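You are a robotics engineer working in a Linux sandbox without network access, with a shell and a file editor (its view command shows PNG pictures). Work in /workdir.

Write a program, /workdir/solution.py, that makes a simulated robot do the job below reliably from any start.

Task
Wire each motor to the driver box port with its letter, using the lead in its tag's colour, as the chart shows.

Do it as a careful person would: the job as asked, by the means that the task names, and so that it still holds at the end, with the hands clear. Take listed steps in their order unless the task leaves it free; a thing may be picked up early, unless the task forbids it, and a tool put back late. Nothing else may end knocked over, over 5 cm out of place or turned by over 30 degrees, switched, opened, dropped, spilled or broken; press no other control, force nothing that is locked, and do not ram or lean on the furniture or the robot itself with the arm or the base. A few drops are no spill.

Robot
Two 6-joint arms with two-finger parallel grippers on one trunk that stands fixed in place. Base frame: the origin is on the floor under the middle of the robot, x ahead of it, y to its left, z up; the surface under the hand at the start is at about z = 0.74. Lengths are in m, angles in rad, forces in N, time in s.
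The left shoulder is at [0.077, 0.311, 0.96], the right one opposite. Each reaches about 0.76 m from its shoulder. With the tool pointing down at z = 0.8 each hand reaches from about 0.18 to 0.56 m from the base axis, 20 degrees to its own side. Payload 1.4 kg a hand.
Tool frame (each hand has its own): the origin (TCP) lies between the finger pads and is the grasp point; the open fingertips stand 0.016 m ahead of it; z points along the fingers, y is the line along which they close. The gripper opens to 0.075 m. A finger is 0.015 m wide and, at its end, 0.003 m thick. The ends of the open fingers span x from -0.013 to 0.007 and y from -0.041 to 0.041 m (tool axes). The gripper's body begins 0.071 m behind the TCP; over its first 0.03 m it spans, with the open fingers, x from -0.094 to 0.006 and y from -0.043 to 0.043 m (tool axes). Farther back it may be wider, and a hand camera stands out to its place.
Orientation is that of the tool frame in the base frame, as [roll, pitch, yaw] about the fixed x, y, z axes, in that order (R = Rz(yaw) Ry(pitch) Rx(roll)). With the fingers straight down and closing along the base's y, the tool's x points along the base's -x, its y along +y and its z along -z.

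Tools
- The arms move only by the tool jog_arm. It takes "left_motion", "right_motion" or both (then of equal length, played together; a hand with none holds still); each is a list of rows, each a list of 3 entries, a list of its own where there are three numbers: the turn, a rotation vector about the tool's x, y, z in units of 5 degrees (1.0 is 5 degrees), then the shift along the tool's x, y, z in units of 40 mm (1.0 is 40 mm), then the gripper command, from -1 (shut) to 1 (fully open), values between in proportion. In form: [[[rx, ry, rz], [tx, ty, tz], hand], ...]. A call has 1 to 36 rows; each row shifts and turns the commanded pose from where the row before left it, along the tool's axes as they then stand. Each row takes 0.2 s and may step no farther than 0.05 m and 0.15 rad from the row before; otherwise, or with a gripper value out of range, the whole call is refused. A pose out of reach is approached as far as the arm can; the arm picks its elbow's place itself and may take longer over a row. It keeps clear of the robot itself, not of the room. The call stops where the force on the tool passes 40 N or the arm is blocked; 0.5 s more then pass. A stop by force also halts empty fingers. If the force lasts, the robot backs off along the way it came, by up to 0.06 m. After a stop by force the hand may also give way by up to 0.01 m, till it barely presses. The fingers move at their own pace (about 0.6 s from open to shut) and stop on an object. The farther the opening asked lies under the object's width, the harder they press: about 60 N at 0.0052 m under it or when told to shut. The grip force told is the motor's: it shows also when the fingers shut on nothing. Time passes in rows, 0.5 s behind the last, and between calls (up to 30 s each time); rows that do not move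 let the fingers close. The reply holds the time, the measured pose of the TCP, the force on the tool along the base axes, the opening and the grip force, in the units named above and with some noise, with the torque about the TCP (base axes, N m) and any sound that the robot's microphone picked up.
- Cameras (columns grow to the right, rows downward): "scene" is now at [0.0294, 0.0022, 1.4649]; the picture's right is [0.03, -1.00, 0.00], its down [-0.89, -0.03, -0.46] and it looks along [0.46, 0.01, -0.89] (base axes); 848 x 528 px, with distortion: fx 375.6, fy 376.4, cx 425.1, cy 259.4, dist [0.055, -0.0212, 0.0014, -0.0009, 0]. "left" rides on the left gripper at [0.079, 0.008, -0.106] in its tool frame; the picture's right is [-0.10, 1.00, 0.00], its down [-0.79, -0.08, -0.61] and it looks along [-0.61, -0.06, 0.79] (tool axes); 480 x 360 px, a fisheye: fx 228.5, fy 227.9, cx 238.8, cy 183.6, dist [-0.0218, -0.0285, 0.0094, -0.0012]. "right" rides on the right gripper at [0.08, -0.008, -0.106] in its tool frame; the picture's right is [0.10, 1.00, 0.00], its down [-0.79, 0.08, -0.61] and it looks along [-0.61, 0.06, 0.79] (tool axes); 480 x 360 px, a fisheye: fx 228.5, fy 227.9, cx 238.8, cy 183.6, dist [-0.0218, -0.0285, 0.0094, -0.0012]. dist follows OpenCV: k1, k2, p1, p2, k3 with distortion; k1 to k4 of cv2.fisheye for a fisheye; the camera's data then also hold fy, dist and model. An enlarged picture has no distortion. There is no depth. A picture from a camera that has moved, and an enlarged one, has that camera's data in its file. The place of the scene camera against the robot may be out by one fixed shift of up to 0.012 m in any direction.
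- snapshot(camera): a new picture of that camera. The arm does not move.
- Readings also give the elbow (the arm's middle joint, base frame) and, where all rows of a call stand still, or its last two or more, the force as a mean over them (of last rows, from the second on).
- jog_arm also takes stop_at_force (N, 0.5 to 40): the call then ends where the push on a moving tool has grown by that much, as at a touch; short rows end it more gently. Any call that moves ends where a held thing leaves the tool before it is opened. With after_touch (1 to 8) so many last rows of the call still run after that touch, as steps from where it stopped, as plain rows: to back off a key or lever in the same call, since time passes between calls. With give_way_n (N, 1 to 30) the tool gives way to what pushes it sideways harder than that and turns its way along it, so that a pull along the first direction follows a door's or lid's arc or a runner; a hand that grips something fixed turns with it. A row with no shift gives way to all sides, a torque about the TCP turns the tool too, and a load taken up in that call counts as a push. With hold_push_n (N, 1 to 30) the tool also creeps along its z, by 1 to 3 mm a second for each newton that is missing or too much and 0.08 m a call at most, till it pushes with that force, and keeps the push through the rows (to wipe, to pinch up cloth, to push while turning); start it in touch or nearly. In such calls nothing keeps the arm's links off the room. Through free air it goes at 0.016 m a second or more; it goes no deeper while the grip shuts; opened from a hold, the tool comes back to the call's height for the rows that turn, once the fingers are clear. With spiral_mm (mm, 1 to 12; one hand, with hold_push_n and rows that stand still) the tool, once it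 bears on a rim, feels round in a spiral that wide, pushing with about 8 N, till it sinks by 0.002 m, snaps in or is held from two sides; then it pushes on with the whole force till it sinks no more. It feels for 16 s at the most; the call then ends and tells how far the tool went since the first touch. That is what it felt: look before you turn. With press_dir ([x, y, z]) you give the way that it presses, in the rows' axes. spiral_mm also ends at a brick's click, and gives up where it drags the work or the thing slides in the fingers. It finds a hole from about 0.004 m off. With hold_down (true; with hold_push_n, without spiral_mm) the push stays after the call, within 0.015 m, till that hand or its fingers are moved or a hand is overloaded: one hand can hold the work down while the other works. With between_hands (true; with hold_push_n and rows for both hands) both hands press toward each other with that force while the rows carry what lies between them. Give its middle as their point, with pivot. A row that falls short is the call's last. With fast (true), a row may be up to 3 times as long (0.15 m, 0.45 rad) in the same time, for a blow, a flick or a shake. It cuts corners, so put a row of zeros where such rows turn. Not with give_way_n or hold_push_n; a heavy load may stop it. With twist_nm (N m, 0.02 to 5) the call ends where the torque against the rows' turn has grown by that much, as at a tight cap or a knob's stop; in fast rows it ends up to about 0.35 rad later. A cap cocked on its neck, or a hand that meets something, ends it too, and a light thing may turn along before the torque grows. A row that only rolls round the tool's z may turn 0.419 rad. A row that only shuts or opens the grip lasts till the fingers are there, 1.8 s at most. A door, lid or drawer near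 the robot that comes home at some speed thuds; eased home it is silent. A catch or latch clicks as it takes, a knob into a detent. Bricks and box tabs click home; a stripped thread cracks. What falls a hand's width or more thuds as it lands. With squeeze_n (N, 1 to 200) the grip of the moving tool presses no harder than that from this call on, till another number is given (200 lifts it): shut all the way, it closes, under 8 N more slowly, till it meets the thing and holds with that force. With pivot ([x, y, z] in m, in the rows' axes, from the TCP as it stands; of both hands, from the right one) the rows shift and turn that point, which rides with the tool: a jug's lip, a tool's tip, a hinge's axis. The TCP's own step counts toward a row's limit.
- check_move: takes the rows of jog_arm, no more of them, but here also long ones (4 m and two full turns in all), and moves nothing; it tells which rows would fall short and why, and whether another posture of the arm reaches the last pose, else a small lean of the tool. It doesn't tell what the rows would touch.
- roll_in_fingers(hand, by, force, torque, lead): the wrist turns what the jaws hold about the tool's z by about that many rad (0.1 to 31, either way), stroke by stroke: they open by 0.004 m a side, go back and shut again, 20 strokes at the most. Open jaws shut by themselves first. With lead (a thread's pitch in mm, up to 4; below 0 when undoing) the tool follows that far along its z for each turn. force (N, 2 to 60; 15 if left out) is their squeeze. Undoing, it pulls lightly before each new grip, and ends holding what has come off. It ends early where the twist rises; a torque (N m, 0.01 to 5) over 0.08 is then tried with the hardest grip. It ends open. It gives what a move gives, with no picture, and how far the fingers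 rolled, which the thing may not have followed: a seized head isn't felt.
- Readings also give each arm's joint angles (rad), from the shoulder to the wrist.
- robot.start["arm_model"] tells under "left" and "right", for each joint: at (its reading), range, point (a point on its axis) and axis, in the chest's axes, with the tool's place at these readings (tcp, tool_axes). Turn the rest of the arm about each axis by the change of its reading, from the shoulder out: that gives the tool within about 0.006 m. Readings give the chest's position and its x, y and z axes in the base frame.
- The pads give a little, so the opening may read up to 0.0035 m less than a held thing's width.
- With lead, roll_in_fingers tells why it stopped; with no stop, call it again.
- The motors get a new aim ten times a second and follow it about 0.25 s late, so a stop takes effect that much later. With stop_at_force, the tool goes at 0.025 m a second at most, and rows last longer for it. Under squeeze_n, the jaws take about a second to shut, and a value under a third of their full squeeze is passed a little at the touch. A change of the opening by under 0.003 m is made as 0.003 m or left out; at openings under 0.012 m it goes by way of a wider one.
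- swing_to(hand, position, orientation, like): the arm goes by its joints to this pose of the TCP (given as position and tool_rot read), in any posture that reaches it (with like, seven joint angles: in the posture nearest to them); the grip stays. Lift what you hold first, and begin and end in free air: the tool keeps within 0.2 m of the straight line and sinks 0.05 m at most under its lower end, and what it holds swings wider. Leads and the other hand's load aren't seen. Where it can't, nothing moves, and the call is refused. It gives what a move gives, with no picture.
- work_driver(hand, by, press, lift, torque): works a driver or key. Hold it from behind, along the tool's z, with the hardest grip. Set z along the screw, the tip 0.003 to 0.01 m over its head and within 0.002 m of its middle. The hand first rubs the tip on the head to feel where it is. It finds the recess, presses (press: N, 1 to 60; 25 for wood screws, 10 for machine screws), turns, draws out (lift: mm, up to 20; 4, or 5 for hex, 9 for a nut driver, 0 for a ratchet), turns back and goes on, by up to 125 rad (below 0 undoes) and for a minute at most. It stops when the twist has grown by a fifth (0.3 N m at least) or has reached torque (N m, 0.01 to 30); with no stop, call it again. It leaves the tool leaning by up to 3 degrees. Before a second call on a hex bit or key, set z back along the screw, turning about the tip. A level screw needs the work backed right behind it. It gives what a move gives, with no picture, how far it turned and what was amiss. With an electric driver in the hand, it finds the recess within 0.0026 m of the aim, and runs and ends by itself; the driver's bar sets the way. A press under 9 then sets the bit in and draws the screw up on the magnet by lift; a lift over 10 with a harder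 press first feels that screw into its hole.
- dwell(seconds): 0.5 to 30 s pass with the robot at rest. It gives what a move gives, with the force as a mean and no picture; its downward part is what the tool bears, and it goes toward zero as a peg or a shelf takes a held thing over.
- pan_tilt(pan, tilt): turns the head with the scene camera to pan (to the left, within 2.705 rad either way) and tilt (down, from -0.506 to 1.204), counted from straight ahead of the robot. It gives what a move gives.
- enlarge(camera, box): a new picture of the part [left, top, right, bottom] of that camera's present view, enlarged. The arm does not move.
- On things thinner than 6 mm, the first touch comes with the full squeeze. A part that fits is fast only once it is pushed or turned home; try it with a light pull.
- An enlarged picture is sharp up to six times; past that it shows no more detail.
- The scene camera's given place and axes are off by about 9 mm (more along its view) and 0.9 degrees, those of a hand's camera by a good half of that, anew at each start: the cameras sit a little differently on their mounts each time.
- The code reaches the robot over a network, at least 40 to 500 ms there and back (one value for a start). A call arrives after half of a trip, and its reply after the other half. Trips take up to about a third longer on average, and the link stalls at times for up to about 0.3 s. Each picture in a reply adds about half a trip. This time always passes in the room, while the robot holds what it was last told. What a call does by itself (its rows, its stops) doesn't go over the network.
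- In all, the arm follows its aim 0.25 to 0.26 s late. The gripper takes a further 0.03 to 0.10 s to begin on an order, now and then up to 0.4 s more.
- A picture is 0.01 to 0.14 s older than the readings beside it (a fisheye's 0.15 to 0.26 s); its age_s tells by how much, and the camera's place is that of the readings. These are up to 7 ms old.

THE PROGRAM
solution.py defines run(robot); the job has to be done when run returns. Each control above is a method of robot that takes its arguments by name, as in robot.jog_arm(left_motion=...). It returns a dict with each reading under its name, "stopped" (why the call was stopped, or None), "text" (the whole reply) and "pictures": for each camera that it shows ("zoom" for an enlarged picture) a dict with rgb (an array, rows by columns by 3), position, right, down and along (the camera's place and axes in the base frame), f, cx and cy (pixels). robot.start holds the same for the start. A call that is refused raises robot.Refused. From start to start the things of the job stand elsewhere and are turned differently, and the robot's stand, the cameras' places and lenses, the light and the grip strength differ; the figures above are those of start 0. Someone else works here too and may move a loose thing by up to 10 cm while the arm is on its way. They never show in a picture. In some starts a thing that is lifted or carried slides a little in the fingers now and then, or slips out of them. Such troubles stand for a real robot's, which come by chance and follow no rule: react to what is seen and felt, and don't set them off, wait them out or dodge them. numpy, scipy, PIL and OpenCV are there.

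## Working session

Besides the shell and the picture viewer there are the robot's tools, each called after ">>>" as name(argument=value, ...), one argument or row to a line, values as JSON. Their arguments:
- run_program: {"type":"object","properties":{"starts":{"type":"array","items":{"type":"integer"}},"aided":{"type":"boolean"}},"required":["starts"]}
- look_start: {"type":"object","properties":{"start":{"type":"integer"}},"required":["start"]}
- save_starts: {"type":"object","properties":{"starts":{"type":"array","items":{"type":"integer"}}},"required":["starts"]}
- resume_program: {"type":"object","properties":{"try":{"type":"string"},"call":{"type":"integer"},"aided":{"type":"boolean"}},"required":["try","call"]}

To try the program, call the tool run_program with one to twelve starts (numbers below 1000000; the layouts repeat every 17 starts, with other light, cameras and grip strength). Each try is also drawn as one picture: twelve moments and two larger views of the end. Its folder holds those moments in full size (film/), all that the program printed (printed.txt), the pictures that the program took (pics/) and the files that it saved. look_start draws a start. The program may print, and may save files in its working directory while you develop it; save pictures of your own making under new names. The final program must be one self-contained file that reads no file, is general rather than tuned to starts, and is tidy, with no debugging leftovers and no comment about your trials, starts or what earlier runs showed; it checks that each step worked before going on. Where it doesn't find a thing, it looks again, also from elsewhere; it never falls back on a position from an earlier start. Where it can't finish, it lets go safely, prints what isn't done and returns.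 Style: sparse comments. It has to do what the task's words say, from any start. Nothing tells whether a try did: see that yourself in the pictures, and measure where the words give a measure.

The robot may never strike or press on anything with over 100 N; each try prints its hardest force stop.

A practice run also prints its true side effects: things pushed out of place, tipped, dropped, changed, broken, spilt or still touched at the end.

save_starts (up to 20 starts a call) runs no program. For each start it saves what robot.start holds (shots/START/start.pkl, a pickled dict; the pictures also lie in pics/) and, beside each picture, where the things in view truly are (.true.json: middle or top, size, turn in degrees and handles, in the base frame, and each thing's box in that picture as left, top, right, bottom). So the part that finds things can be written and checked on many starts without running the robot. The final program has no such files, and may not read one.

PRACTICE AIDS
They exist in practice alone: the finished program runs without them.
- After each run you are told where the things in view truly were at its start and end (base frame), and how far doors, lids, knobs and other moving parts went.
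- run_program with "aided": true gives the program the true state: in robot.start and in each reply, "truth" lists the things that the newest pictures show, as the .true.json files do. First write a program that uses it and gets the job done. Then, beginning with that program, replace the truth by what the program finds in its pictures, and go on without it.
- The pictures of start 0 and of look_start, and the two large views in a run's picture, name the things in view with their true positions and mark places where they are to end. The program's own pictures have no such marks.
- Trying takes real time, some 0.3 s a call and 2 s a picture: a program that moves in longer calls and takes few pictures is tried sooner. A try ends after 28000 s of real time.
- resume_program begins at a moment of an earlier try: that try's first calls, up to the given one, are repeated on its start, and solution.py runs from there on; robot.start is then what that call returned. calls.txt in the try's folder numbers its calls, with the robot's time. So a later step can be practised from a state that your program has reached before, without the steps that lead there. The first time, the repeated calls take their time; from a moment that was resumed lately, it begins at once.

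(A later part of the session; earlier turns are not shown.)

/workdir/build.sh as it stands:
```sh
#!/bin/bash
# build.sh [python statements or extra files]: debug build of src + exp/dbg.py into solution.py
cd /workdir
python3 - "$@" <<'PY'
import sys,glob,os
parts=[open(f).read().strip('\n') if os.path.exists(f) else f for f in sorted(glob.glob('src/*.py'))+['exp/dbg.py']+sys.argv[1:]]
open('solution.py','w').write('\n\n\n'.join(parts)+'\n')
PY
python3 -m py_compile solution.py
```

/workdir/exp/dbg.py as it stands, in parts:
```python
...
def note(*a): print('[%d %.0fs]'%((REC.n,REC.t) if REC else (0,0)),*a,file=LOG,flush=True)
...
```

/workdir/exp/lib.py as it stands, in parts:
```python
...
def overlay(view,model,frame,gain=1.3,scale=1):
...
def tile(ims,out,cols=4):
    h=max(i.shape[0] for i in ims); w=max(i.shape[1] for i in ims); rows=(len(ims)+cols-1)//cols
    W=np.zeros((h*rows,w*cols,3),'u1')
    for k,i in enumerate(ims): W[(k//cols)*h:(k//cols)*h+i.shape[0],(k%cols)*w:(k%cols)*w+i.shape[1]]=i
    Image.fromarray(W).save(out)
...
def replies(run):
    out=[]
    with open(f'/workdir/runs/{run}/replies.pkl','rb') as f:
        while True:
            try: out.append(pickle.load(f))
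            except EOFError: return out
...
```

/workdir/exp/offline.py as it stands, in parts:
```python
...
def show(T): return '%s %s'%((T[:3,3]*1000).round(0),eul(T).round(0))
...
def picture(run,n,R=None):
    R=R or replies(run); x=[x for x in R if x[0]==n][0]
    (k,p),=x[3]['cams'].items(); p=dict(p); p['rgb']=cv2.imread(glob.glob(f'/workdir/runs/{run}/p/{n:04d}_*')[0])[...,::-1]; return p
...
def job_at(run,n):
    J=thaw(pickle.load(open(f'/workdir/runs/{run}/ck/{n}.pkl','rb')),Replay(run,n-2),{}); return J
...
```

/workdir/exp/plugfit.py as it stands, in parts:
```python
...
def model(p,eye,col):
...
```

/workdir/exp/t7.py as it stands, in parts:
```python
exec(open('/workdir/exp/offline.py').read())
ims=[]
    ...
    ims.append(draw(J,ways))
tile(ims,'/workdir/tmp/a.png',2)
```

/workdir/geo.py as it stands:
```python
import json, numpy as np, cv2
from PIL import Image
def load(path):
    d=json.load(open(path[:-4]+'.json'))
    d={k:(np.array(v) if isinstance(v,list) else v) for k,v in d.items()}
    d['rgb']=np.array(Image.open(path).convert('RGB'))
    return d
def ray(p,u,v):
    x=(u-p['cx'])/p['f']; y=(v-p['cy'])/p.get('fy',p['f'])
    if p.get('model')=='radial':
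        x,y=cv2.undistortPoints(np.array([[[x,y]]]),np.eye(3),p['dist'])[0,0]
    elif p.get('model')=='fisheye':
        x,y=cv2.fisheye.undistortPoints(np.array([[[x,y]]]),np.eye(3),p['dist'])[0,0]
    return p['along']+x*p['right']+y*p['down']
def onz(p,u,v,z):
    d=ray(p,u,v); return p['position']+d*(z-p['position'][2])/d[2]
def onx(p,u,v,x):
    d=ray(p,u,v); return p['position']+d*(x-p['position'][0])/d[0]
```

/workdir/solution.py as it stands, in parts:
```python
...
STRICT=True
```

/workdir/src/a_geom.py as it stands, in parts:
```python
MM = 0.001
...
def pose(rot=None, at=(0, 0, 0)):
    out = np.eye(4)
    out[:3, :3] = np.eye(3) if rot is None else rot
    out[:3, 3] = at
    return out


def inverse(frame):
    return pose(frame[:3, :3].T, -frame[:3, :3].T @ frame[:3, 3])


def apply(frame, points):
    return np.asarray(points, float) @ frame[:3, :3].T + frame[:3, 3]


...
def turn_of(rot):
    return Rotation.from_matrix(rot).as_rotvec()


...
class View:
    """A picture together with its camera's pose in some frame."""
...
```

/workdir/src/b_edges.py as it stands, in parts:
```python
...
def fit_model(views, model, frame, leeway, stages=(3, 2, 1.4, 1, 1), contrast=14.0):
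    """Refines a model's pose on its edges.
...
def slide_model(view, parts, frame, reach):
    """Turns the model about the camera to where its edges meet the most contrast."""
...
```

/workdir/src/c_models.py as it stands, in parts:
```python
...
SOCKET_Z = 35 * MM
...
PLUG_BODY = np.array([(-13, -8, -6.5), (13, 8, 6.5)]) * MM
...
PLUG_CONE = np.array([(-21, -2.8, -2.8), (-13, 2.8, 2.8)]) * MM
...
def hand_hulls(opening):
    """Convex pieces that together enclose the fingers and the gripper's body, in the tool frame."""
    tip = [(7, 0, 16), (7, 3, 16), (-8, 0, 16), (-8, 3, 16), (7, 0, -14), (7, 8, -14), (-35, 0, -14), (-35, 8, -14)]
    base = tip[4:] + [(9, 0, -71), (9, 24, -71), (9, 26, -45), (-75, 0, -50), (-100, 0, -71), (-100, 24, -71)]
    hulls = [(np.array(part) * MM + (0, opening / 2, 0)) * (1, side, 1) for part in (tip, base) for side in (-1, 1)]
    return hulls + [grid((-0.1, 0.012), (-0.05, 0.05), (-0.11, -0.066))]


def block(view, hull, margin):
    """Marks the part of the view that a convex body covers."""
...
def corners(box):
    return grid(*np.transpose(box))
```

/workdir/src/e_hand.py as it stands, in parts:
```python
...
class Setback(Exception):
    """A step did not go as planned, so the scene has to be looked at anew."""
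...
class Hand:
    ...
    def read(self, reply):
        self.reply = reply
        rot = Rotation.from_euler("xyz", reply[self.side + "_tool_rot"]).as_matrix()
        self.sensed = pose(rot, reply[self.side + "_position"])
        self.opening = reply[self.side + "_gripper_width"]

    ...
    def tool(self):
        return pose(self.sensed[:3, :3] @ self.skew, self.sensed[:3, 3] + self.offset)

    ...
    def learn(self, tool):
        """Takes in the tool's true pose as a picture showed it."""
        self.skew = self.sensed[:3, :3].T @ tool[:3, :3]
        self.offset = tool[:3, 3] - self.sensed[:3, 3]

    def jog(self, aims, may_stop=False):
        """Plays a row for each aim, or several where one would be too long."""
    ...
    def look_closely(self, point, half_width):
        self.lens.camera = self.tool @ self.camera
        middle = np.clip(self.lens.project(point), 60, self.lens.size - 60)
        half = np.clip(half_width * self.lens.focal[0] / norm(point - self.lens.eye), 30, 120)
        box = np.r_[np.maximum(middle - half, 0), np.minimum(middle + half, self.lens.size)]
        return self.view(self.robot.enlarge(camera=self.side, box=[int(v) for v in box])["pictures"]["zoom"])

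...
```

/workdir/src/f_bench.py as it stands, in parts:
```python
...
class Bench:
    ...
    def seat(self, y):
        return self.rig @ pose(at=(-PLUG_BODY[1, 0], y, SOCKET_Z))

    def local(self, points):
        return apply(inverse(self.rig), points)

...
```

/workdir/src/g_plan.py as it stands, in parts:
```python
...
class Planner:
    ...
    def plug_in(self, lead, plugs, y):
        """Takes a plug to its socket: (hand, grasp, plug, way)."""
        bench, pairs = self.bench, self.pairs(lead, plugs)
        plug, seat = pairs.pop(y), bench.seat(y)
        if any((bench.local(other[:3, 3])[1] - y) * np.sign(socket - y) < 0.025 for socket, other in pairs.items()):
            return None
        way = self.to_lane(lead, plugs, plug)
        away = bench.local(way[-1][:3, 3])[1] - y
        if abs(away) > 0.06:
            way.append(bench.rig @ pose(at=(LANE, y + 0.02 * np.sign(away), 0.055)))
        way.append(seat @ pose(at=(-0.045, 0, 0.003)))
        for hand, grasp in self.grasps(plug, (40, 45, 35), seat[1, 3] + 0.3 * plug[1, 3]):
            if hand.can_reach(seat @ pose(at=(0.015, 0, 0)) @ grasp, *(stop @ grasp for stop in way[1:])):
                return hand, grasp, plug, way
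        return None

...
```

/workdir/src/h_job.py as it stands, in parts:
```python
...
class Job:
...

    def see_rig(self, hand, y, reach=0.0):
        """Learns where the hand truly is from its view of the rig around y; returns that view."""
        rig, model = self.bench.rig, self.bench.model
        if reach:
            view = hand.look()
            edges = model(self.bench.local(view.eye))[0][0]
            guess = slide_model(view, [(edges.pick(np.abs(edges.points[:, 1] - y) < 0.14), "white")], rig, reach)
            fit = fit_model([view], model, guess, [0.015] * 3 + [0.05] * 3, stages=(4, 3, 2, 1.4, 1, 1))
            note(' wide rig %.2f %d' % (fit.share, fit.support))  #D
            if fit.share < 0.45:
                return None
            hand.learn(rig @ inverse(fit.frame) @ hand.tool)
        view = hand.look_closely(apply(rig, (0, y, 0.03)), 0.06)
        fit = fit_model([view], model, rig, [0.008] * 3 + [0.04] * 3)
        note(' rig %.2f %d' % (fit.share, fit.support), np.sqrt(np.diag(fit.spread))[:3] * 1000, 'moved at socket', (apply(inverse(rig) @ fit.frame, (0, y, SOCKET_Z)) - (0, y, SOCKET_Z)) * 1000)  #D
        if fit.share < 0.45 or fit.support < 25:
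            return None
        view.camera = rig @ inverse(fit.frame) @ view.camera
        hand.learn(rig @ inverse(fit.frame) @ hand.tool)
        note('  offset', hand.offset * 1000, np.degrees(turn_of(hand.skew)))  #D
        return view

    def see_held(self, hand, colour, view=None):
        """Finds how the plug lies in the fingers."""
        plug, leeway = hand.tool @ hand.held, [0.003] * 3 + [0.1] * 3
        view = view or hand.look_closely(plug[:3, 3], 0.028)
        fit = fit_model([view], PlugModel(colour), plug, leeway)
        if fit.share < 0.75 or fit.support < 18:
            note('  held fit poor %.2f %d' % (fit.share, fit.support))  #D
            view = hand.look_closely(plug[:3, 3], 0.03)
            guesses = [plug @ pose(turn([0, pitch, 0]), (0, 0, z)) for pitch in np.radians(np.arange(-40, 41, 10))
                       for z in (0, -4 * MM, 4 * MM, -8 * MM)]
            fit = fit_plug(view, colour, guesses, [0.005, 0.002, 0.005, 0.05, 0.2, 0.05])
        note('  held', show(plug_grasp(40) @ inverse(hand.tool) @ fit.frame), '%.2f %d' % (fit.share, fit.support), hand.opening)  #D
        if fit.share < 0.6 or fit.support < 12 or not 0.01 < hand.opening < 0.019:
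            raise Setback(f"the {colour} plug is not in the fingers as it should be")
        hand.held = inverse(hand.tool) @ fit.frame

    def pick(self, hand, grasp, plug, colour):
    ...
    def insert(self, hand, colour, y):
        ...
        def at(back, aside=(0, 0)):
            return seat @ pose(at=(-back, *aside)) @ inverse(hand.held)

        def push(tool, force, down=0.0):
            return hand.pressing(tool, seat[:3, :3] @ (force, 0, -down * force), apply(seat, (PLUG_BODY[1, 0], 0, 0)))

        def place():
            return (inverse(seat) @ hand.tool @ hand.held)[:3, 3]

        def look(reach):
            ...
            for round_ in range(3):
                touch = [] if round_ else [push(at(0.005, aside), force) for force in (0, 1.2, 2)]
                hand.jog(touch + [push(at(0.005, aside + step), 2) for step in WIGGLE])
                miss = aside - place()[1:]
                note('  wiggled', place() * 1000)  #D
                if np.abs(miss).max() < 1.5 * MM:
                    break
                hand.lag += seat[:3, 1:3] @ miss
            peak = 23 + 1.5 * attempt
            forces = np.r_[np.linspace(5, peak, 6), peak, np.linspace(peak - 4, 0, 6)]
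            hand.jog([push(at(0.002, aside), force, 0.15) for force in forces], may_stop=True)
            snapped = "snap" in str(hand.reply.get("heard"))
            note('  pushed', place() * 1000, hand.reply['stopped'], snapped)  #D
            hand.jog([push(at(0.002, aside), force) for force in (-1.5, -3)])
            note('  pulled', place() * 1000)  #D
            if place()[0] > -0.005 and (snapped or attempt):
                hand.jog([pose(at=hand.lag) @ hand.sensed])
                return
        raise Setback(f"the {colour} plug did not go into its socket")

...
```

View /workdir/runs/018_start7/film.png

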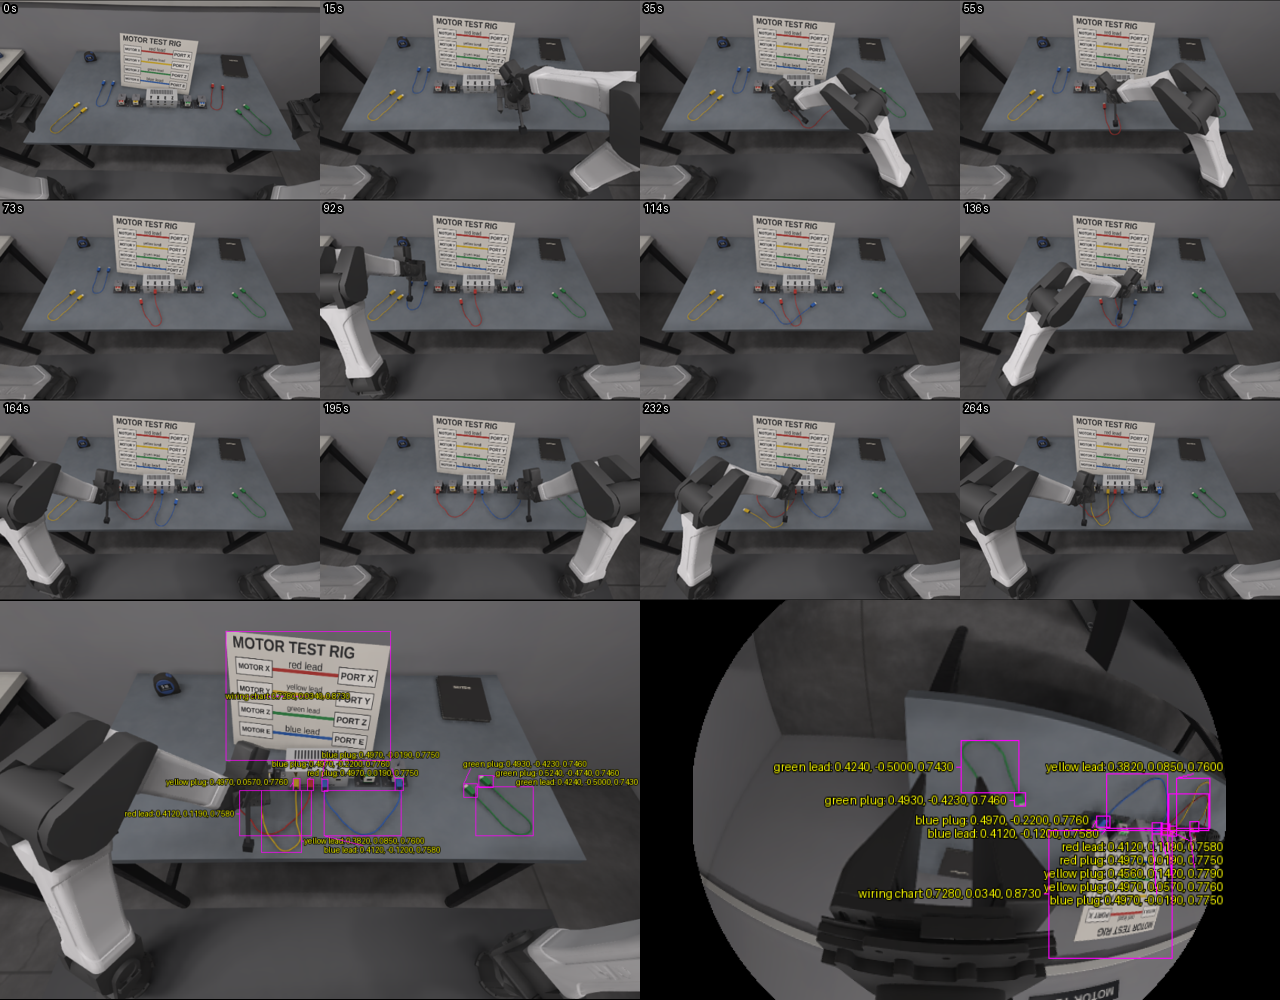

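```bash
cd /workdir && cat exp/lib.py exp/offline.py
```

```text
import sys; sys.path.insert(0,'/workdir')
import geo, pickle, glob, time, json
for f in sorted(glob.glob('/workdir/src/*.py')): exec(compile(open(f).read(),f,'exec'))
from PIL import Image
np.set_printoptions(precision=4,suppress=True,linewidth=200)
def overlay(view,model,frame,gain=1.3,scale=1):
    im=cv2.resize(np.clip(view.rgb*gain+view.blocked[...,None]*[0,0,40],0,255).astype('u1'),None,fx=scale,fy=scale,interpolation=cv2.INTER_CUBIC)
    for e,l in model(apply(inverse(frame),view.eye)):
        if not len(e.rows): continue
        t=Trace(view,frame,e,l)
        if not len(t.points): continue
        off,st,step=t.search(1)
        for p,o,s,k in zip(t.pixels,off,st,step): cv2.circle(im,tuple(np.round(((p+0.5)*scale-0.5)*16).astype(int)),18,(0,255,255) if abs(o/k)<1.5 and s>7 else (255,0,255),-1,cv2.LINE_AA,4)
    return im
def tile(ims,out,cols=4):
    h=max(i.shape[0] for i in ims); w=max(i.shape[1] for i in ims); rows=(len(ims)+cols-1)//cols
    W=np.zeros((h*rows,w*cols,3),'u1')
    for k,i in enumerate(ims): W[(k//cols)*h:(k//cols)*h+i.shape[0],(k%cols)*w:(k%cols)*w+i.shape[1]]=i
    Image.fromarray(W).save(out)
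def eul(T): return np.degrees(Rotation.from_matrix(T[:3,:3]).as_euler('xyz')).round(2)
def replies(run):
    out=[]
    with open(f'/workdir/runs/{run}/replies.pkl','rb') as f:
        while True:
            try: out.append(pickle.load(f))
            except EOFError: return out
def sensed_of(r,side): return pose(Rotation.from_euler('xyz',r[side+'_tool_rot']).as_matrix(),r[side+'_position'])
def plot(series,size=(320,260),lines=False,title=''):
    im=np.full((size[1],size[0],3),255,'u1'); xs=np.concatenate([s[0] for s in series]); ys=np.concatenate([s[1] for s in series])
    lo=np.array([xs.min(),ys.min()]); hi=np.array([xs.max(),ys.max()])+1e-9
    def P(x,y): return (int(8+(x-lo[0])/(hi[0]-lo[0])*(size[0]-16)),int(size[1]-8-(y-lo[1])/(hi[1]-lo[1])*(size[1]-30)))
    cv2.line(im,P(0,lo[1]),P(0,hi[1]),(200,200,200)); cv2.line(im,P(lo[0],0),P(hi[0],0),(200,200,200))
    for s,c in zip(series,[(220,0,0),(0,0,220),(0,150,0),(200,150,0),(150,0,150),(0,150,150)]):
        pts=[P(x,y) for x,y in zip(s[0],s[1])]
        for p in pts: cv2.circle(im,p,2,c,-1)
        if lines: cv2.polylines(im,[np.array(pts)],False,c)
    cv2.putText(im,'%s x %.1f..%.1f y %.2f..%.2f'%(title,lo[0],hi[0],lo[1],hi[1]),(3,12),0,0.4,(0,0,0)); cv2.rectangle(im,(0,0),(size[0]-1,size[1]-1),(0,0,0))
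    return im
# offline helpers: load a checkpointed job with its survey pictures
exec(open('/workdir/exp/lib.py').read())
def note(*a): print(*a)
def show(T): return '%s %s'%((T[:3,3]*1000).round(0),eul(T).round(0))
src=open('/workdir/exp/dbg.py').read()
exec(src[src.index('def thaw'):src.index('def checkpoint')])
def picture(run,n,R=None):
    R=R or replies(run); x=[x for x in R if x[0]==n][0]
    (k,p),=x[3]['cams'].items(); p=dict(p); p['rgb']=cv2.imread(glob.glob(f'/workdir/runs/{run}/p/{n:04d}_*')[0])[...,::-1]; return p
class Replay:
    def __init__(self,run,n): self.run,self.n,self.R=run,n,replies(run)
    def enlarge(self,camera,box): self.n+=1; return {'pictures':{'zoom':picture(self.run,self.n,self.R)}}
    def snapshot(self,camera): self.n+=1; return {'pictures':{camera:picture(self.run,self.n,self.R)}}
def job_at(run,n):
    J=thaw(pickle.load(open(f'/workdir/runs/{run}/ck/{n}.pkl','rb')),Replay(run,n-2),{}); return J
RGB={'red':(220,0,0),'yellow':(200,170,0),'green':(0,160,0),'blue':(0,60,230)}
def draw(J,ways=(),size=1.5):
    b=J.bench; im=np.full((int(620/size),int(1320/size),3),255,'u1')
    def P(p): x,y,_=b.local(p); return (int((0.66-y)*1000/size),int((0.32-x)*1000/size))
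    for p in b.chart.data: cv2.circle(im,P(np.r_[p,0.74]),1,(200,200,200))
    for s in b.solids(): cv2.rectangle(im,P(apply(b.rig,s[0])),P(apply(b.rig,s[1])),(0,0,0))
    cv2.line(im,P(apply(b.rig,(-.22,-1,0))),P(apply(b.rig,(-.22,1,0))),(150,150,150))
    for l in b.leads:
        for p in l.points: cv2.circle(im,P(p),0,RGB[l.colour])
        for T in l.plugs: cv2.arrowedLine(im,P(apply(T,(-.02,0,0))),P(apply(T,(.03,0,0))),(0,0,0))
    for way in ways:
        cv2.polylines(im,[np.array([P(T[:3,3]) for T in way])],False,(255,0,255))
        for T in way: cv2.line(im,P(T[:3,3]),P(apply(T,(-.02,0,0))),(0,180,180))
    return im
```

```bash
cd /workdir && cat > exp/t8.py <<'E'
exec(open('/workdir/exp/offline.py').read())
run='018_start7'; R=replies(run); J=job_at(run,201)
ims=[]
for n,side in ((129,0),(185,0),(213,0),(155,1)):
    x=[x for x in R if x[0]==n][0]; h=J.hands[side]; tool=x[4][h.side][1]
    v=View(picture(run,n,R),tool@h.camera)
    for hull in hand_hulls(0.0149): block(v,apply(tool,hull),0.8*MM)
    f=fit_model([v],J.bench.model,J.bench.rig,[0.008]*3+[0.04]*3); print(n,f.share,f.support,v.size)
    ims.append(cv2.resize(overlay(v,J.bench.model,f.frame),(560,560)))
tile(ims,'tmp/a.png',2)
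E
python3 exp/t8.py
```

```text
129 0.5042735042735043 59 [480 480]
185 0.46153846153846156 48 [480 480]
213 0.3700787401574803 47 [480 480]
155 0.5806451612903226 72 [480 480]
```

View /workdir/tmp/a.png

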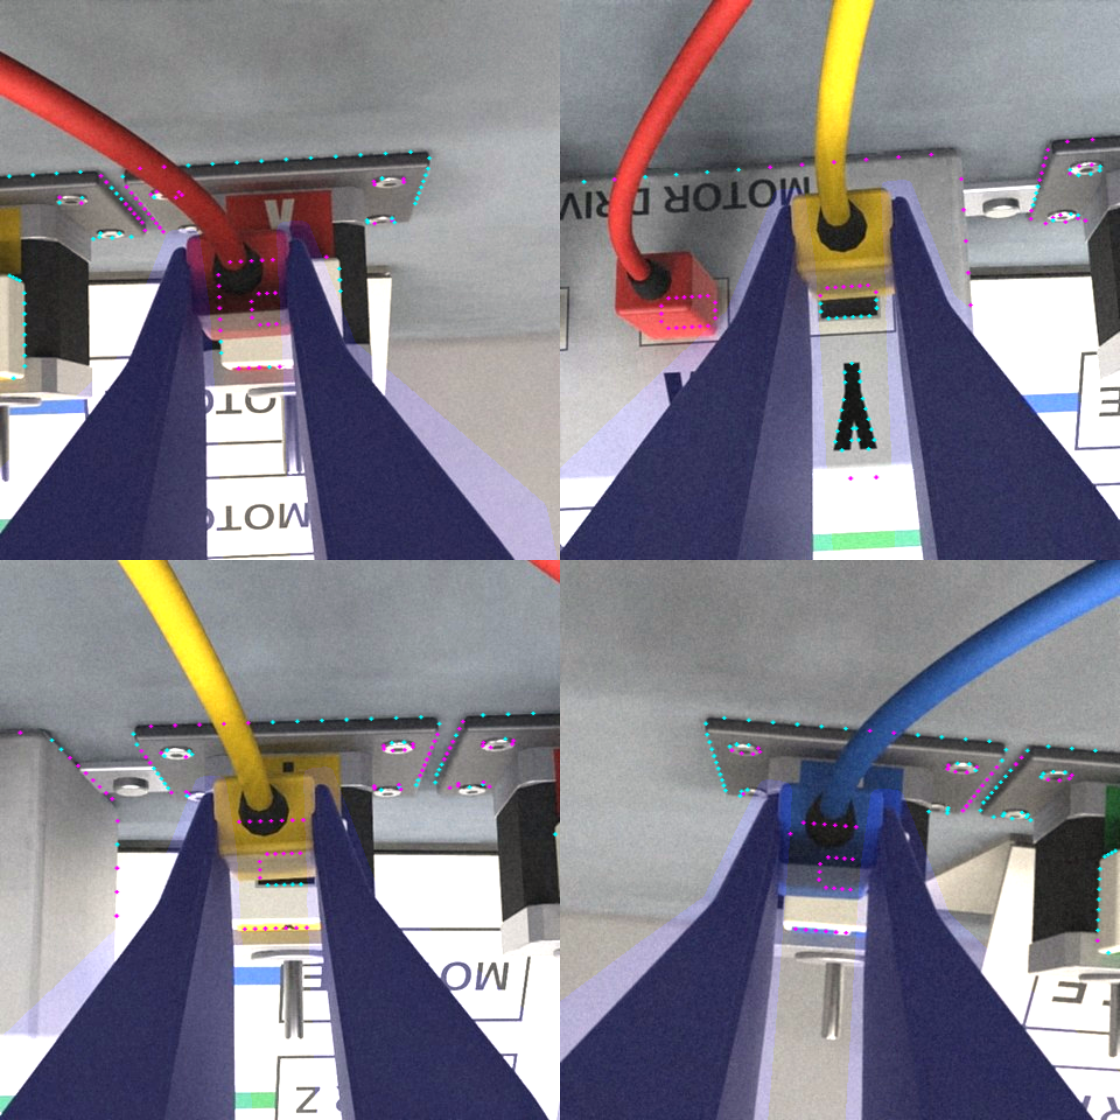

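```bash
cd /workdir && python3 - <<'E'
import re
p='src/h_job.py'; s=open(p).read()
old=s[s.index("    def see_rig(self"):s.index("    def see_held(self")]
new='''    def fit_rig(self, hand, view, guess, leeway, **stages):
        """Fits the rig in a hand's view, leaving out what plugs cover."""
        bench, unmasked = self.bench, view.blocked.copy()
        plugs = [guess @ inverse(bench.rig) @ bench.seat(y) for lead in bench.leads for y in lead.seated]
        for plug in plugs + ([] if hand.held is None else [hand.tool @ hand.held]):
            block(view, apply(plug, np.r_[corners(PLUG_BODY), corners(PLUG_CONE)]), 0.7 * MM)
        fit = fit_model([view], bench.model, guess, leeway, **stages)
        view.blocked = unmasked
        return fit

    def see_rig(self, hand, y, reach=0.0):
        """Learns where the hand truly is from its view of the rig around y; returns that view."""
        rig = self.bench.rig
        if reach:
            view = hand.look()
            edges = self.bench.model(self.bench.local(view.eye))[0][0]
            guess = slide_model(view, [(edges.pick(np.abs(edges.points[:, 1] - y) < 0.14), "white")], rig, reach)
            fit = self.fit_rig(hand, view, guess, [0.015] * 3 + [0.05] * 3, stages=(4, 3, 2, 1.4, 1, 1))
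            note(' wide rig %.2f %d' % (fit.share, fit.support))  #D
            if fit.share < 0.42:
                return None
            hand.learn(rig @ inverse(fit.frame) @ hand.tool)
        view = hand.look_closely(apply(rig, (0, y, 0.03)), 0.06)
        fit = self.fit_rig(hand, view, rig, [0.005] * 3 + [0.025] * 3)
        note(' rig %.2f %d' % (fit.share, fit.support), np.sqrt(np.diag(fit.spread))[:3] * 1000, 'moved at socket', (apply(inverse(rig) @ fit.frame, (0, y, SOCKET_Z)) - (0, y, SOCKET_Z)) * 1000)  #D
        if fit.share < 0.38 or fit.support < 25:
            return view if reach else None
        view.camera = rig @ inverse(fit.frame) @ view.camera
        hand.learn(rig @ inverse(fit.frame) @ hand.tool)
        note('  offset', hand.offset * 1000, np.degrees(turn_of(hand.skew)))  #D
        return view

'''
s=s.replace(old,new)
old=s[s.index("            peak = 23 + 1.5 * attempt"):s.index("        raise Setback(f\"the {colour} plug did not go into its socket\")")]
new='''            for peak in (23 + attempt, 28):
                forces = np.r_[np.linspace(5, peak, 6), peak, np.linspace(peak - 4, 0, 6)]
                hand.jog([push(at(0.002, aside), force, 0.15) for force in forces], may_stop=True)
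                snapped, deepest = "snap" in str(hand.reply.get("heard")), place()[0]
                note('  pushed', place() * 1000, hand.reply['stopped'], snapped)  #D
                hand.jog([push(at(0.002, aside), force) for force in (-1.5, -3)])
                note('  pulled', place() * 1000)  #D
                holds = place()[0] > max(deepest - 6 * MM, -0.01)
                if snapped or not holds:
                    break
            if holds:
                hand.jog([pose(at=hand.lag) @ hand.sensed])
                return
'''
s=s.replace(old,new)
open(p,'w').write(s)
p='src/g_plan.py'; s=open(p).read()
s=s.replace("way.append(seat @ pose(at=(-0.045, 0, 0.003)))","way.append(seat @ pose(at=(-0.045, 0, -0.005)))")
open(p,'w').write(s)
E
./build.sh "STRICT=True"
```

```text
(no output)
```

>>> run_program(
  starts=[7,2],
)

```text
start 7: the program ran to its end; ended at 366 s after 295 calls; force stops 0; side effects: none; picture: runs/019_start7/film.png
truly, at the start (base frame, m): red lead middle [0.573, -0.321, 0.743]; red plug middle [0.676, -0.314, 0.746], turned -103.0 degrees; red plug middle [0.663, -0.373, 0.746], turned -103.0 degrees; yellow lead middle [0.412, 0.503, 0.743]; yellow plug middle [0.512, 0.474, 0.746], turned -123.0 degrees; yellow plug middle [0.479, 0.424, 0.746], turned -123.0 degrees; green lead middle [0.424, -0.5, 0.743]; green plug middle [0.524, -0.474, 0.746], turned -59.0 degrees; green plug middle [0.493, -0.423, 0.746], turned -59.0 degrees; blue lead middle [0.58, 0.343, 0.743]; blue plug middle [0.677, 0.308, 0.746], turned -93.0 degrees; blue plug middle [0.681, 0.368, 0.746], turned -93.0 degrees
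truly, at the end (base frame, m): red lead middle [0.412, 0.119, 0.759]; red plug middle [0.497, 0.22, 0.776], turned -90.0 degrees; red plug middle [0.497, 0.019, 0.775], turned -91.0 degrees; yellow lead middle [0.4, 0.098, 0.759]; yellow plug middle [0.497, 0.141, 0.776], turned -89.0 degrees; yellow plug middle [0.497, 0.057, 0.776], turned -90.0 degrees; green lead middle [0.4, -0.099, 0.759]; green plug middle [0.497, -0.142, 0.776], turned -90.0 degrees; green plug middle [0.497, -0.057, 0.776], turned -91.0 degrees; blue lead middle [0.412, -0.12, 0.758]; blue plug middle [0.497, -0.22, 0.776], turned -90.0 degrees; blue plug middle [0.497, -0.019, 0.775], turned -90.0 degrees

start 2: the program ran to its end; ended at 51 s after 36 calls; force stops 0; side effects: none; picture: runs/019_start2/film.png
truly, at the start (base frame, m): red lead middle [0.566, -0.311, 0.743]; red plug middle [0.632, -0.335, 0.746], turned -127.0 degrees; yellow lead middle [0.421, 0.391, 0.743]; yellow plug middle [0.522, 0.414, 0.746], turned -94.0 degrees; yellow plug middle [0.518, 0.354, 0.746], turned -94.0 degrees; green lead middle [0.365, -0.513, 0.743]; green plug middle [0.463, -0.478, 0.746], turned -53.0 degrees; green plug middle [0.427, -0.43, 0.746], turned -53.0 degrees; blue lead middle [0.398, 0.274, 0.743]; blue plug middle [0.497, 0.245, 0.746], turned -89.0 degrees; blue plug middle [0.497, 0.305, 0.746], turned -89.0 degrees
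truly, at the end (base frame, m): red lead middle [0.439, -0.341, 0.743]; red plug middle [0.551, -0.339, 0.746], turned -138.0 degrees; red plug middle [0.482, -0.418, 0.746], turned -165.0 degrees; yellow lead middle [0.421, 0.391, 0.743]; yellow plug middle [0.522, 0.414, 0.746], turned -94.0 degrees; yellow plug middle [0.518, 0.354, 0.746], turned -94.0 degrees; green lead middle [0.365, -0.513, 0.743]; green plug middle [0.463, -0.478, 0.746], turned -53.0 degrees; green plug middle [0.427, -0.43, 0.746], turned -53.0 degrees; blue lead middle [0.398, 0.274, 0.743]; blue plug middle [0.497, 0.245, 0.746], turned -89.0 degrees; blue plug middle [0.497, 0.305, 0.746], turned -89.0 degrees; notebook middle [0.82, -0.54, 0.746], turned -96.0 degrees
Not done: motor X is not wired to port X with the red lead.
Not done: motor Y is not wired to port Y with the yellow lead.
Not done: motor Z is not wired to port Z with the green lead.
Not done: motor E is not wired to port E with the blue lead.
```

```bash
cd /workdir
cut -c1-250 runs/019_start2/log.txt; grep -E "rig|push|pull|wigg|CARRY|seated|place" runs/019_start7/log.txt | grep -v wide | cut -c1-110 | tail -75
```

```text
[5 7s] rig [474.9 -56.1 745. ] [ 0.5 -0.5 -0.5] 0.95 971 ('Y', 'X', 'E', 'Z') ('X', 'Y', 'Z', 'E') ('red', 'yellow', 'green', 'blue')
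[8 12s]  wide rig 0.61 320
[9 12s]  rig 0.83 175 [0.2 0.  0.2] moved at socket [ 1.3  0.3 -0.6]
[9 12s]   offset [15.  -6.3 -1.5] [ 1.  -0.5 -0.9]
[13 19s]  wide rig 0.32 182
[16 21s]  wide rig 0.35 187
[19 24s]  wide rig 0.31 200
[22 28s] CHECKPOINT 22 
[22 28s] plug red [ 208.4 -236.3    6.3] [  2.8  -0.  -36.3] 0.92 0.95
[22 28s] plug red [ 172.  -284.     6.3] [  2.7  -0.  -36.6] 1.00 0.96
[22 28s] TOW red right [  56.4 -307.9   16. ] [-180.    15.   164.7] [  62.8 -305.7   55.9] [-171.9    3.1  166. ] [  38.7 -355.5   55.9] [-171.9    3.1  178. ] [ -31.1 -332.4   55.9] [-171.9    3.1  159.5] [ -84.8 -317.1   19. ] [180.   15.  149.5] 
[24 33s]  cable [1.1 2.1 2. ]
[26 36s]  gripped 0.0021 [-3.2  4.8 -3. ] [-1.6 -0.7 -0.1]
[32 44s] CHECKPOINT 32 
[32 44s] plug red [  21.7 -367.3    6.4] [  0.6   0.5 -73.9] 1.00 0.96
[32 44s] plug red [  90.5 -288.2    6.3] [  2.9   0.3 -47.4] 1.00 0.97
[32 44s] CARRY red right None [  90.5 -288.2    6.5] [  0.    0.  -47.4] [  90.5 -288.2   36.5] [  0.    0.  -47.4] [  45.4 -288.2   41.5] [  0.    0.  -47.4] [ -60.  -288.2   41.5] [  0.    0.  -47.4] [ -80.  -118.2   50. ] [ 0.  0. 45.] [-80.  79. 
[34 49s]  seen [-6.  -1.2  2.8] [ 5.2 -2.4 -1. ] 1.00 0.93
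[36 51s] SETBACK the red plug is no longer between the fingers
[86 111s] CARRY blue left -0.019 [-69.  204.8   6.5] [ 0.   0.  54.9] [-69.  204.8  36.5] [ 0.   0.  54.9] [-8
[98 124s]  rig 0.93 69 [0.3 0.1 0.1] moved at socket [ 5.  -0.1 -0.2]
[98 124s]   place [-49.8   3.5  -3.6] [-0.   1.   1.3]
[101 126s]  rig 0.74 58 [0.2 0.1 0.1] moved at socket [-3.   1.2  1. ]
[101 126s]   place [-15.5  -0.4  -0.5] [ 0.4  2.1 -0.2]
[104 131s]   wiggled [-8.  -0.1  1.9]
[105 133s]   wiggled [-7.9 -0.1  1.8]
[106 136s]   wiggled [-7.6  0.   1.9]
[107 139s]   pushed [-1.8  0.8  1. ] None True
[108 140s]   pulled [-4.3 -1.9  0.3]
[114 147s] CARRY red left 0.22 [-58.4  94.8   6.5] [ 0.   0.  16.5] [-58.4  94.8  36.5] [ 0.   0.  16.5] [-80.
[126 159s]  rig 0.64 51 [0.5 0.1 0.2] moved at socket [ 0.9 -0.1 -0.3]
[126 159s]   place [-47.3  -2.6  -3.9] [ 0.6 -4.2 -0.8]
[129 162s]  rig 0.64 77 [0.5 0.1 0.2] moved at socket [ 0.7  0.4 -1.1]
[129 162s]   place [-19.    0.1   2.3] [-0.6  1.5  0.9]
[132 166s]   wiggled [-8.7  0.9 -4. ]
[133 169s]   wiggled [-8.9  1.3  0.1]
[134 172s]   pushed [-9.7  0.9 -1.3] None False
[135 173s]   pulled [-21.2   1.2  -7.6]
[137 174s]  rig 0.73 82 [0.5 0.1 0.2] moved at socket [-0.1 -0.7  0.1]
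[137 174s]   place [-36.8   2.2  -2.3] [-0.3  0.5 -0.1]
[140 176s]  rig 0.66 78 [0.4 0.1 0.2] moved at socket [-0.   0.5  0.1]
[140 176s]   place [-19.6  -1.1   1.7] [-0.6 -0.1  0. ]
[143 181s]   wiggled [-6.9  0.2  1.7]
[144 184s]   pushed [-3.1  0.3  1.1] None False
[145 186s]   pulled [-3.9 -0.3  0.7]
[146 189s]   pushed [-1.   0.4  0.6] None True
[147 190s]   pulled [-2.1 -1.3  0.6]
[153 196s] CARRY blue right -0.22 [-57.7 -90.8   6.5] [  0.    0.  -16.4] [-57.7 -90.8  36.5] [  0.    0.  -16
[166 209s]  rig 0.71 73 [0.4 0.1 0.2] moved at socket [ 1.2  0.4 -0.5]
[166 209s]   place [-42.1  -7.2  -1.2] [-1.3 -3.5 -0.4]
[169 212s]  rig 0.65 78 [0.5 0.1 0.2] moved at socket [-0.1 -0.3  0.7]
[169 212s]   place [-19.2   0.8  -0.4] [-0.9 -0.9 -0. ]
[172 217s]   wiggled [-8.1 -0.7  0.9]
[173 220s]   pushed [-0.9  0.8  0.8] None True
[174 221s]   pulled [-2.   1.2  1.3]
[180 227s] CARRY yellow left 0.057 [-31.8 424.3   6.5] [  0.    0.  -35.2] [-31.8 424.3  36.5] [  0.    0.  -3
[192 241s]  rig 0.69 53 [0.6 0.1 0.2] moved at socket [ 3.2 -0.2  1. ]
[192 241s]   place [-46.8   8.4  -5. ] [ 0.6  0.3 -2.6]
[195 244s]  rig 0.54 37 [0.4 0.1 0.2] moved at socket [ 0.2  3.1 -0.8]
[195 244s]   place [-18.5  -4.    1.4] [-0.3 -0.   0.4]
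[198 248s]   wiggled [-7.8  0.8  1.2]
[199 252s]   pushed [-1.9  0.9  1. ] None True
[200 253s]   pulled [-4.1 -1.3 -0.1]
[206 260s] CARRY yellow left 0.14200000000000002 [-117.9  261.9    6.5] [ 0.   0.  68.7] [-117.9  261.9   36.5
[219 273s]  rig 0.54 67 [0.4 0.1 0.1] moved at socket [-0.2  0.3  0.2]
[219 273s]   place [-43.7   2.   -2.8] [-1.3 -0.2  0.9]
[222 276s]  rig 0.57 67 [0.4 0.1 0.2] moved at socket [ 1.4  2.8 -0.2]
[222 276s]   place [-21.7  -2.5   1.8] [-0.3 -0.1 -0.2]
[225 280s]   wiggled [-9.2  0.9 -0. ]
[226 284s]   pushed [-10.2   0.1  -0.3] None False
[227 285s]   pulled [-10.8   0.2  -0.5]
[229 286s]  rig 0.59 76 [0.3 0.1 0.2] moved at socket [-1.  -1.4  0.6]
[229 286s]   place [-34.4   2.9  -2.9] [ 0.1 -0.1 -0.3]
[232 288s]  rig 0.59 79 [0.3 0.1 0.2] moved at socket [ 0.7  1.4 -0.5]
[232 288s]   place [-19.4  -3.8   4.3] [ 0.  -0.4  0.4]
[235 293s]   wiggled [-6.6  0.1  1.3]
[236 296s]   pushed [-0.5 -1.5  0.7] None True
[237 297s]   pulled [-2.3 -3.   0.2]
[243 303s] CARRY green right -0.057 [ -17.1 -422.5    6.5] [ 0.   0.  32.7] [ -17.1 -422.5   36.5] [ 0.   0.  
[255 316s]  rig 0.75 61 [0.4 0.1 0.1] moved at socket [ 1.6 -0.1  0.5]
[255 316s]   place [-49.2   1.1  -9.2] [0.5 0.7 1.6]
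[258 319s]  rig 0.62 48 [0.3 0.1 0.1] moved at socket [ 1.  -2.2 -0.1]
[258 319s]   place [-18.1   1.5   1.5] [-0.2 -0.6 -0.4]
[261 324s]   wiggled [-5.6 -0.   0.1]
[262 327s]   pushed [-0.8  2.9  0.2] None True
[263 328s]   pulled [-1.6  2.3 -0.2]
[269 335s] CARRY green right -0.14200000000000002 [-117.2 -254.3    6.5] [  0.    0.  -67.4] [-117.2 -254.3   
[281 348s]  rig 0.63 79 [0.3 0.1 0.1] moved at socket [-0.2  0.2  0.3]
[281 348s]   place [-41.4  -5.9  -3.2] [-0.2 -0.6 -0.9]
[284 350s]  rig 0.60 81 [0.3 0.1 0.2] moved at socket [ 0.9 -1.7 -0.4]
[284 350s]   place [-21.8   1.5   1.5] [-0.2 -0.6 -0.5]
[287 355s]   wiggled [-6.4  0.1  1.5]
[288 358s]   pushed [-0.4  1.1  0.7] None True
[289 359s]   pulled [-1.8  2.2  0.8]
```

View /workdir/runs/019_start2/film.png

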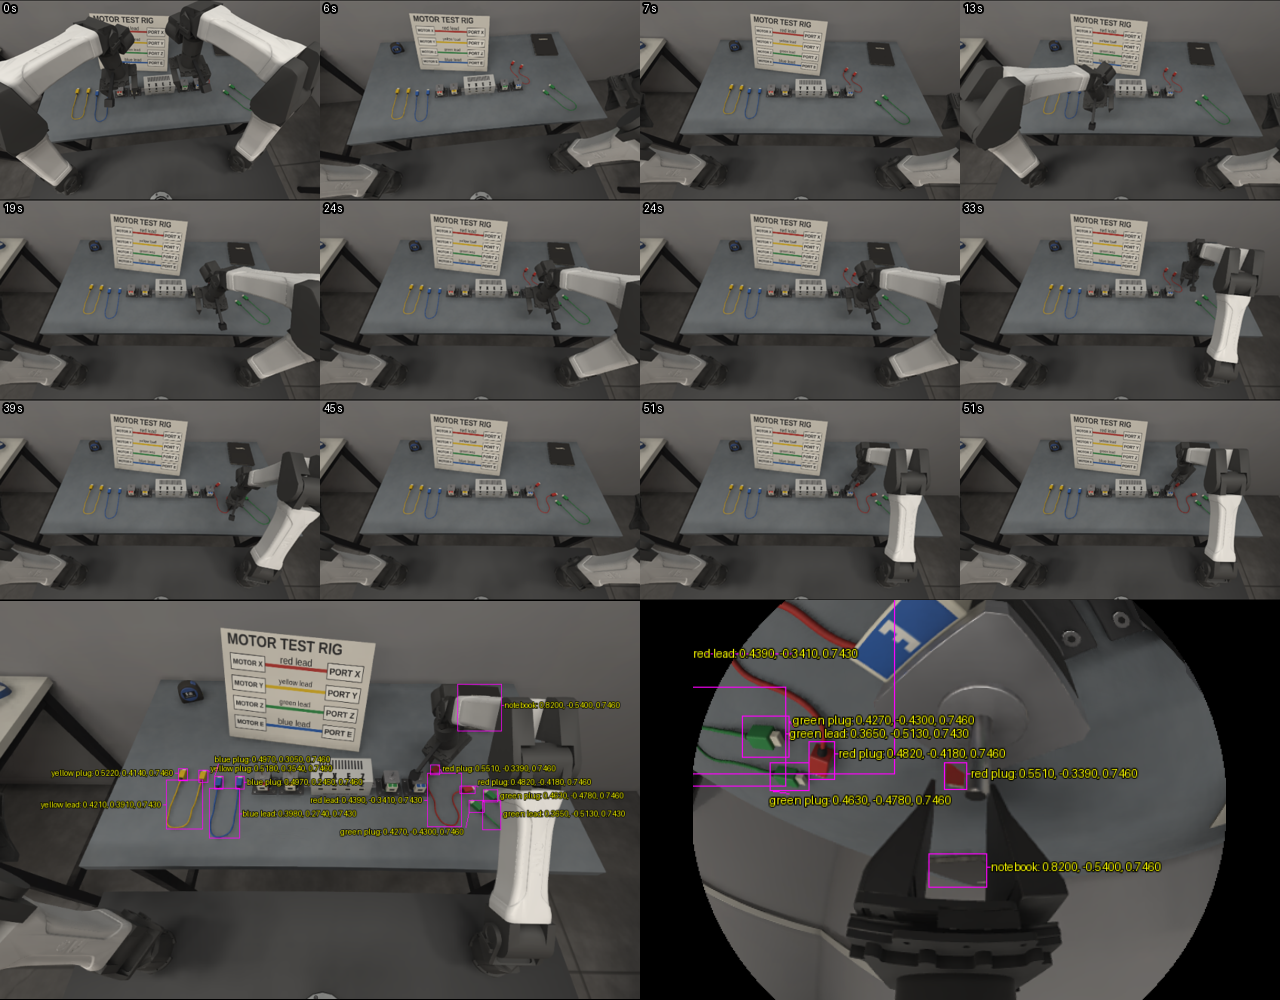

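```bash
cd /workdir && cat > exp/t8.py <<'E'
exec(open('/workdir/exp/offline.py').read())
run='019_start2'; R=replies(run); J=job_at(run,22)
ims=[]
for n,side,y in ((13,1,-.15),(16,1,-.1),(8,0,.15)):
    x=[x for x in R if x[0]==n][0]; h=J.hands[side]; tool=x[4][h.side][1]
    v=View(picture(run,n,R),tool@h.camera)
    for hull in hand_hulls(0.075): block(v,apply(tool,hull),0.8*MM)
    rig=J.bench.rig
    edges = J.bench.model(J.bench.local(v.eye))[0][0]
    guess = slide_model(v, [(edges.pick(np.abs(edges.points[:, 1] - y) < 0.14), "white")], rig, 0.045)
    f=fit_model([v],J.bench.model,guess,[0.015] * 3 + [0.05] * 3, stages=(4, 3, 2, 1.4, 1, 1)); print(n,f.share,f.support,v.size, show(inverse(rig)@guess), show(inverse(rig)@f.frame))
    ims.append(overlay(v,J.bench.model,guess,scale=2)[60:420,200:800]); ims.append(overlay(v,J.bench.model,f.frame,scale=2)[60:420,200:800])
tile(ims,'tmp/a.png',2)
E
python3 exp/t8.py
```

```text
13 0.30851063829787234 174 [480 360] [-6. 21. 10.] [ 2. -1.  3.] [-9. 20. 19.] [ 3. -2.  0.]
16 0.36764705882352944 200 [480 360] [-4. 22.  8.] [ 2. -1.  3.] [-10.  22.  13.] [ 3. -3.  0.]
8 0.6278625954198473 329 [480 360] [-5.  5. -9.] [1. 2. 1.] [-19.   7.  -3.] [ 1.  2. -0.]
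```

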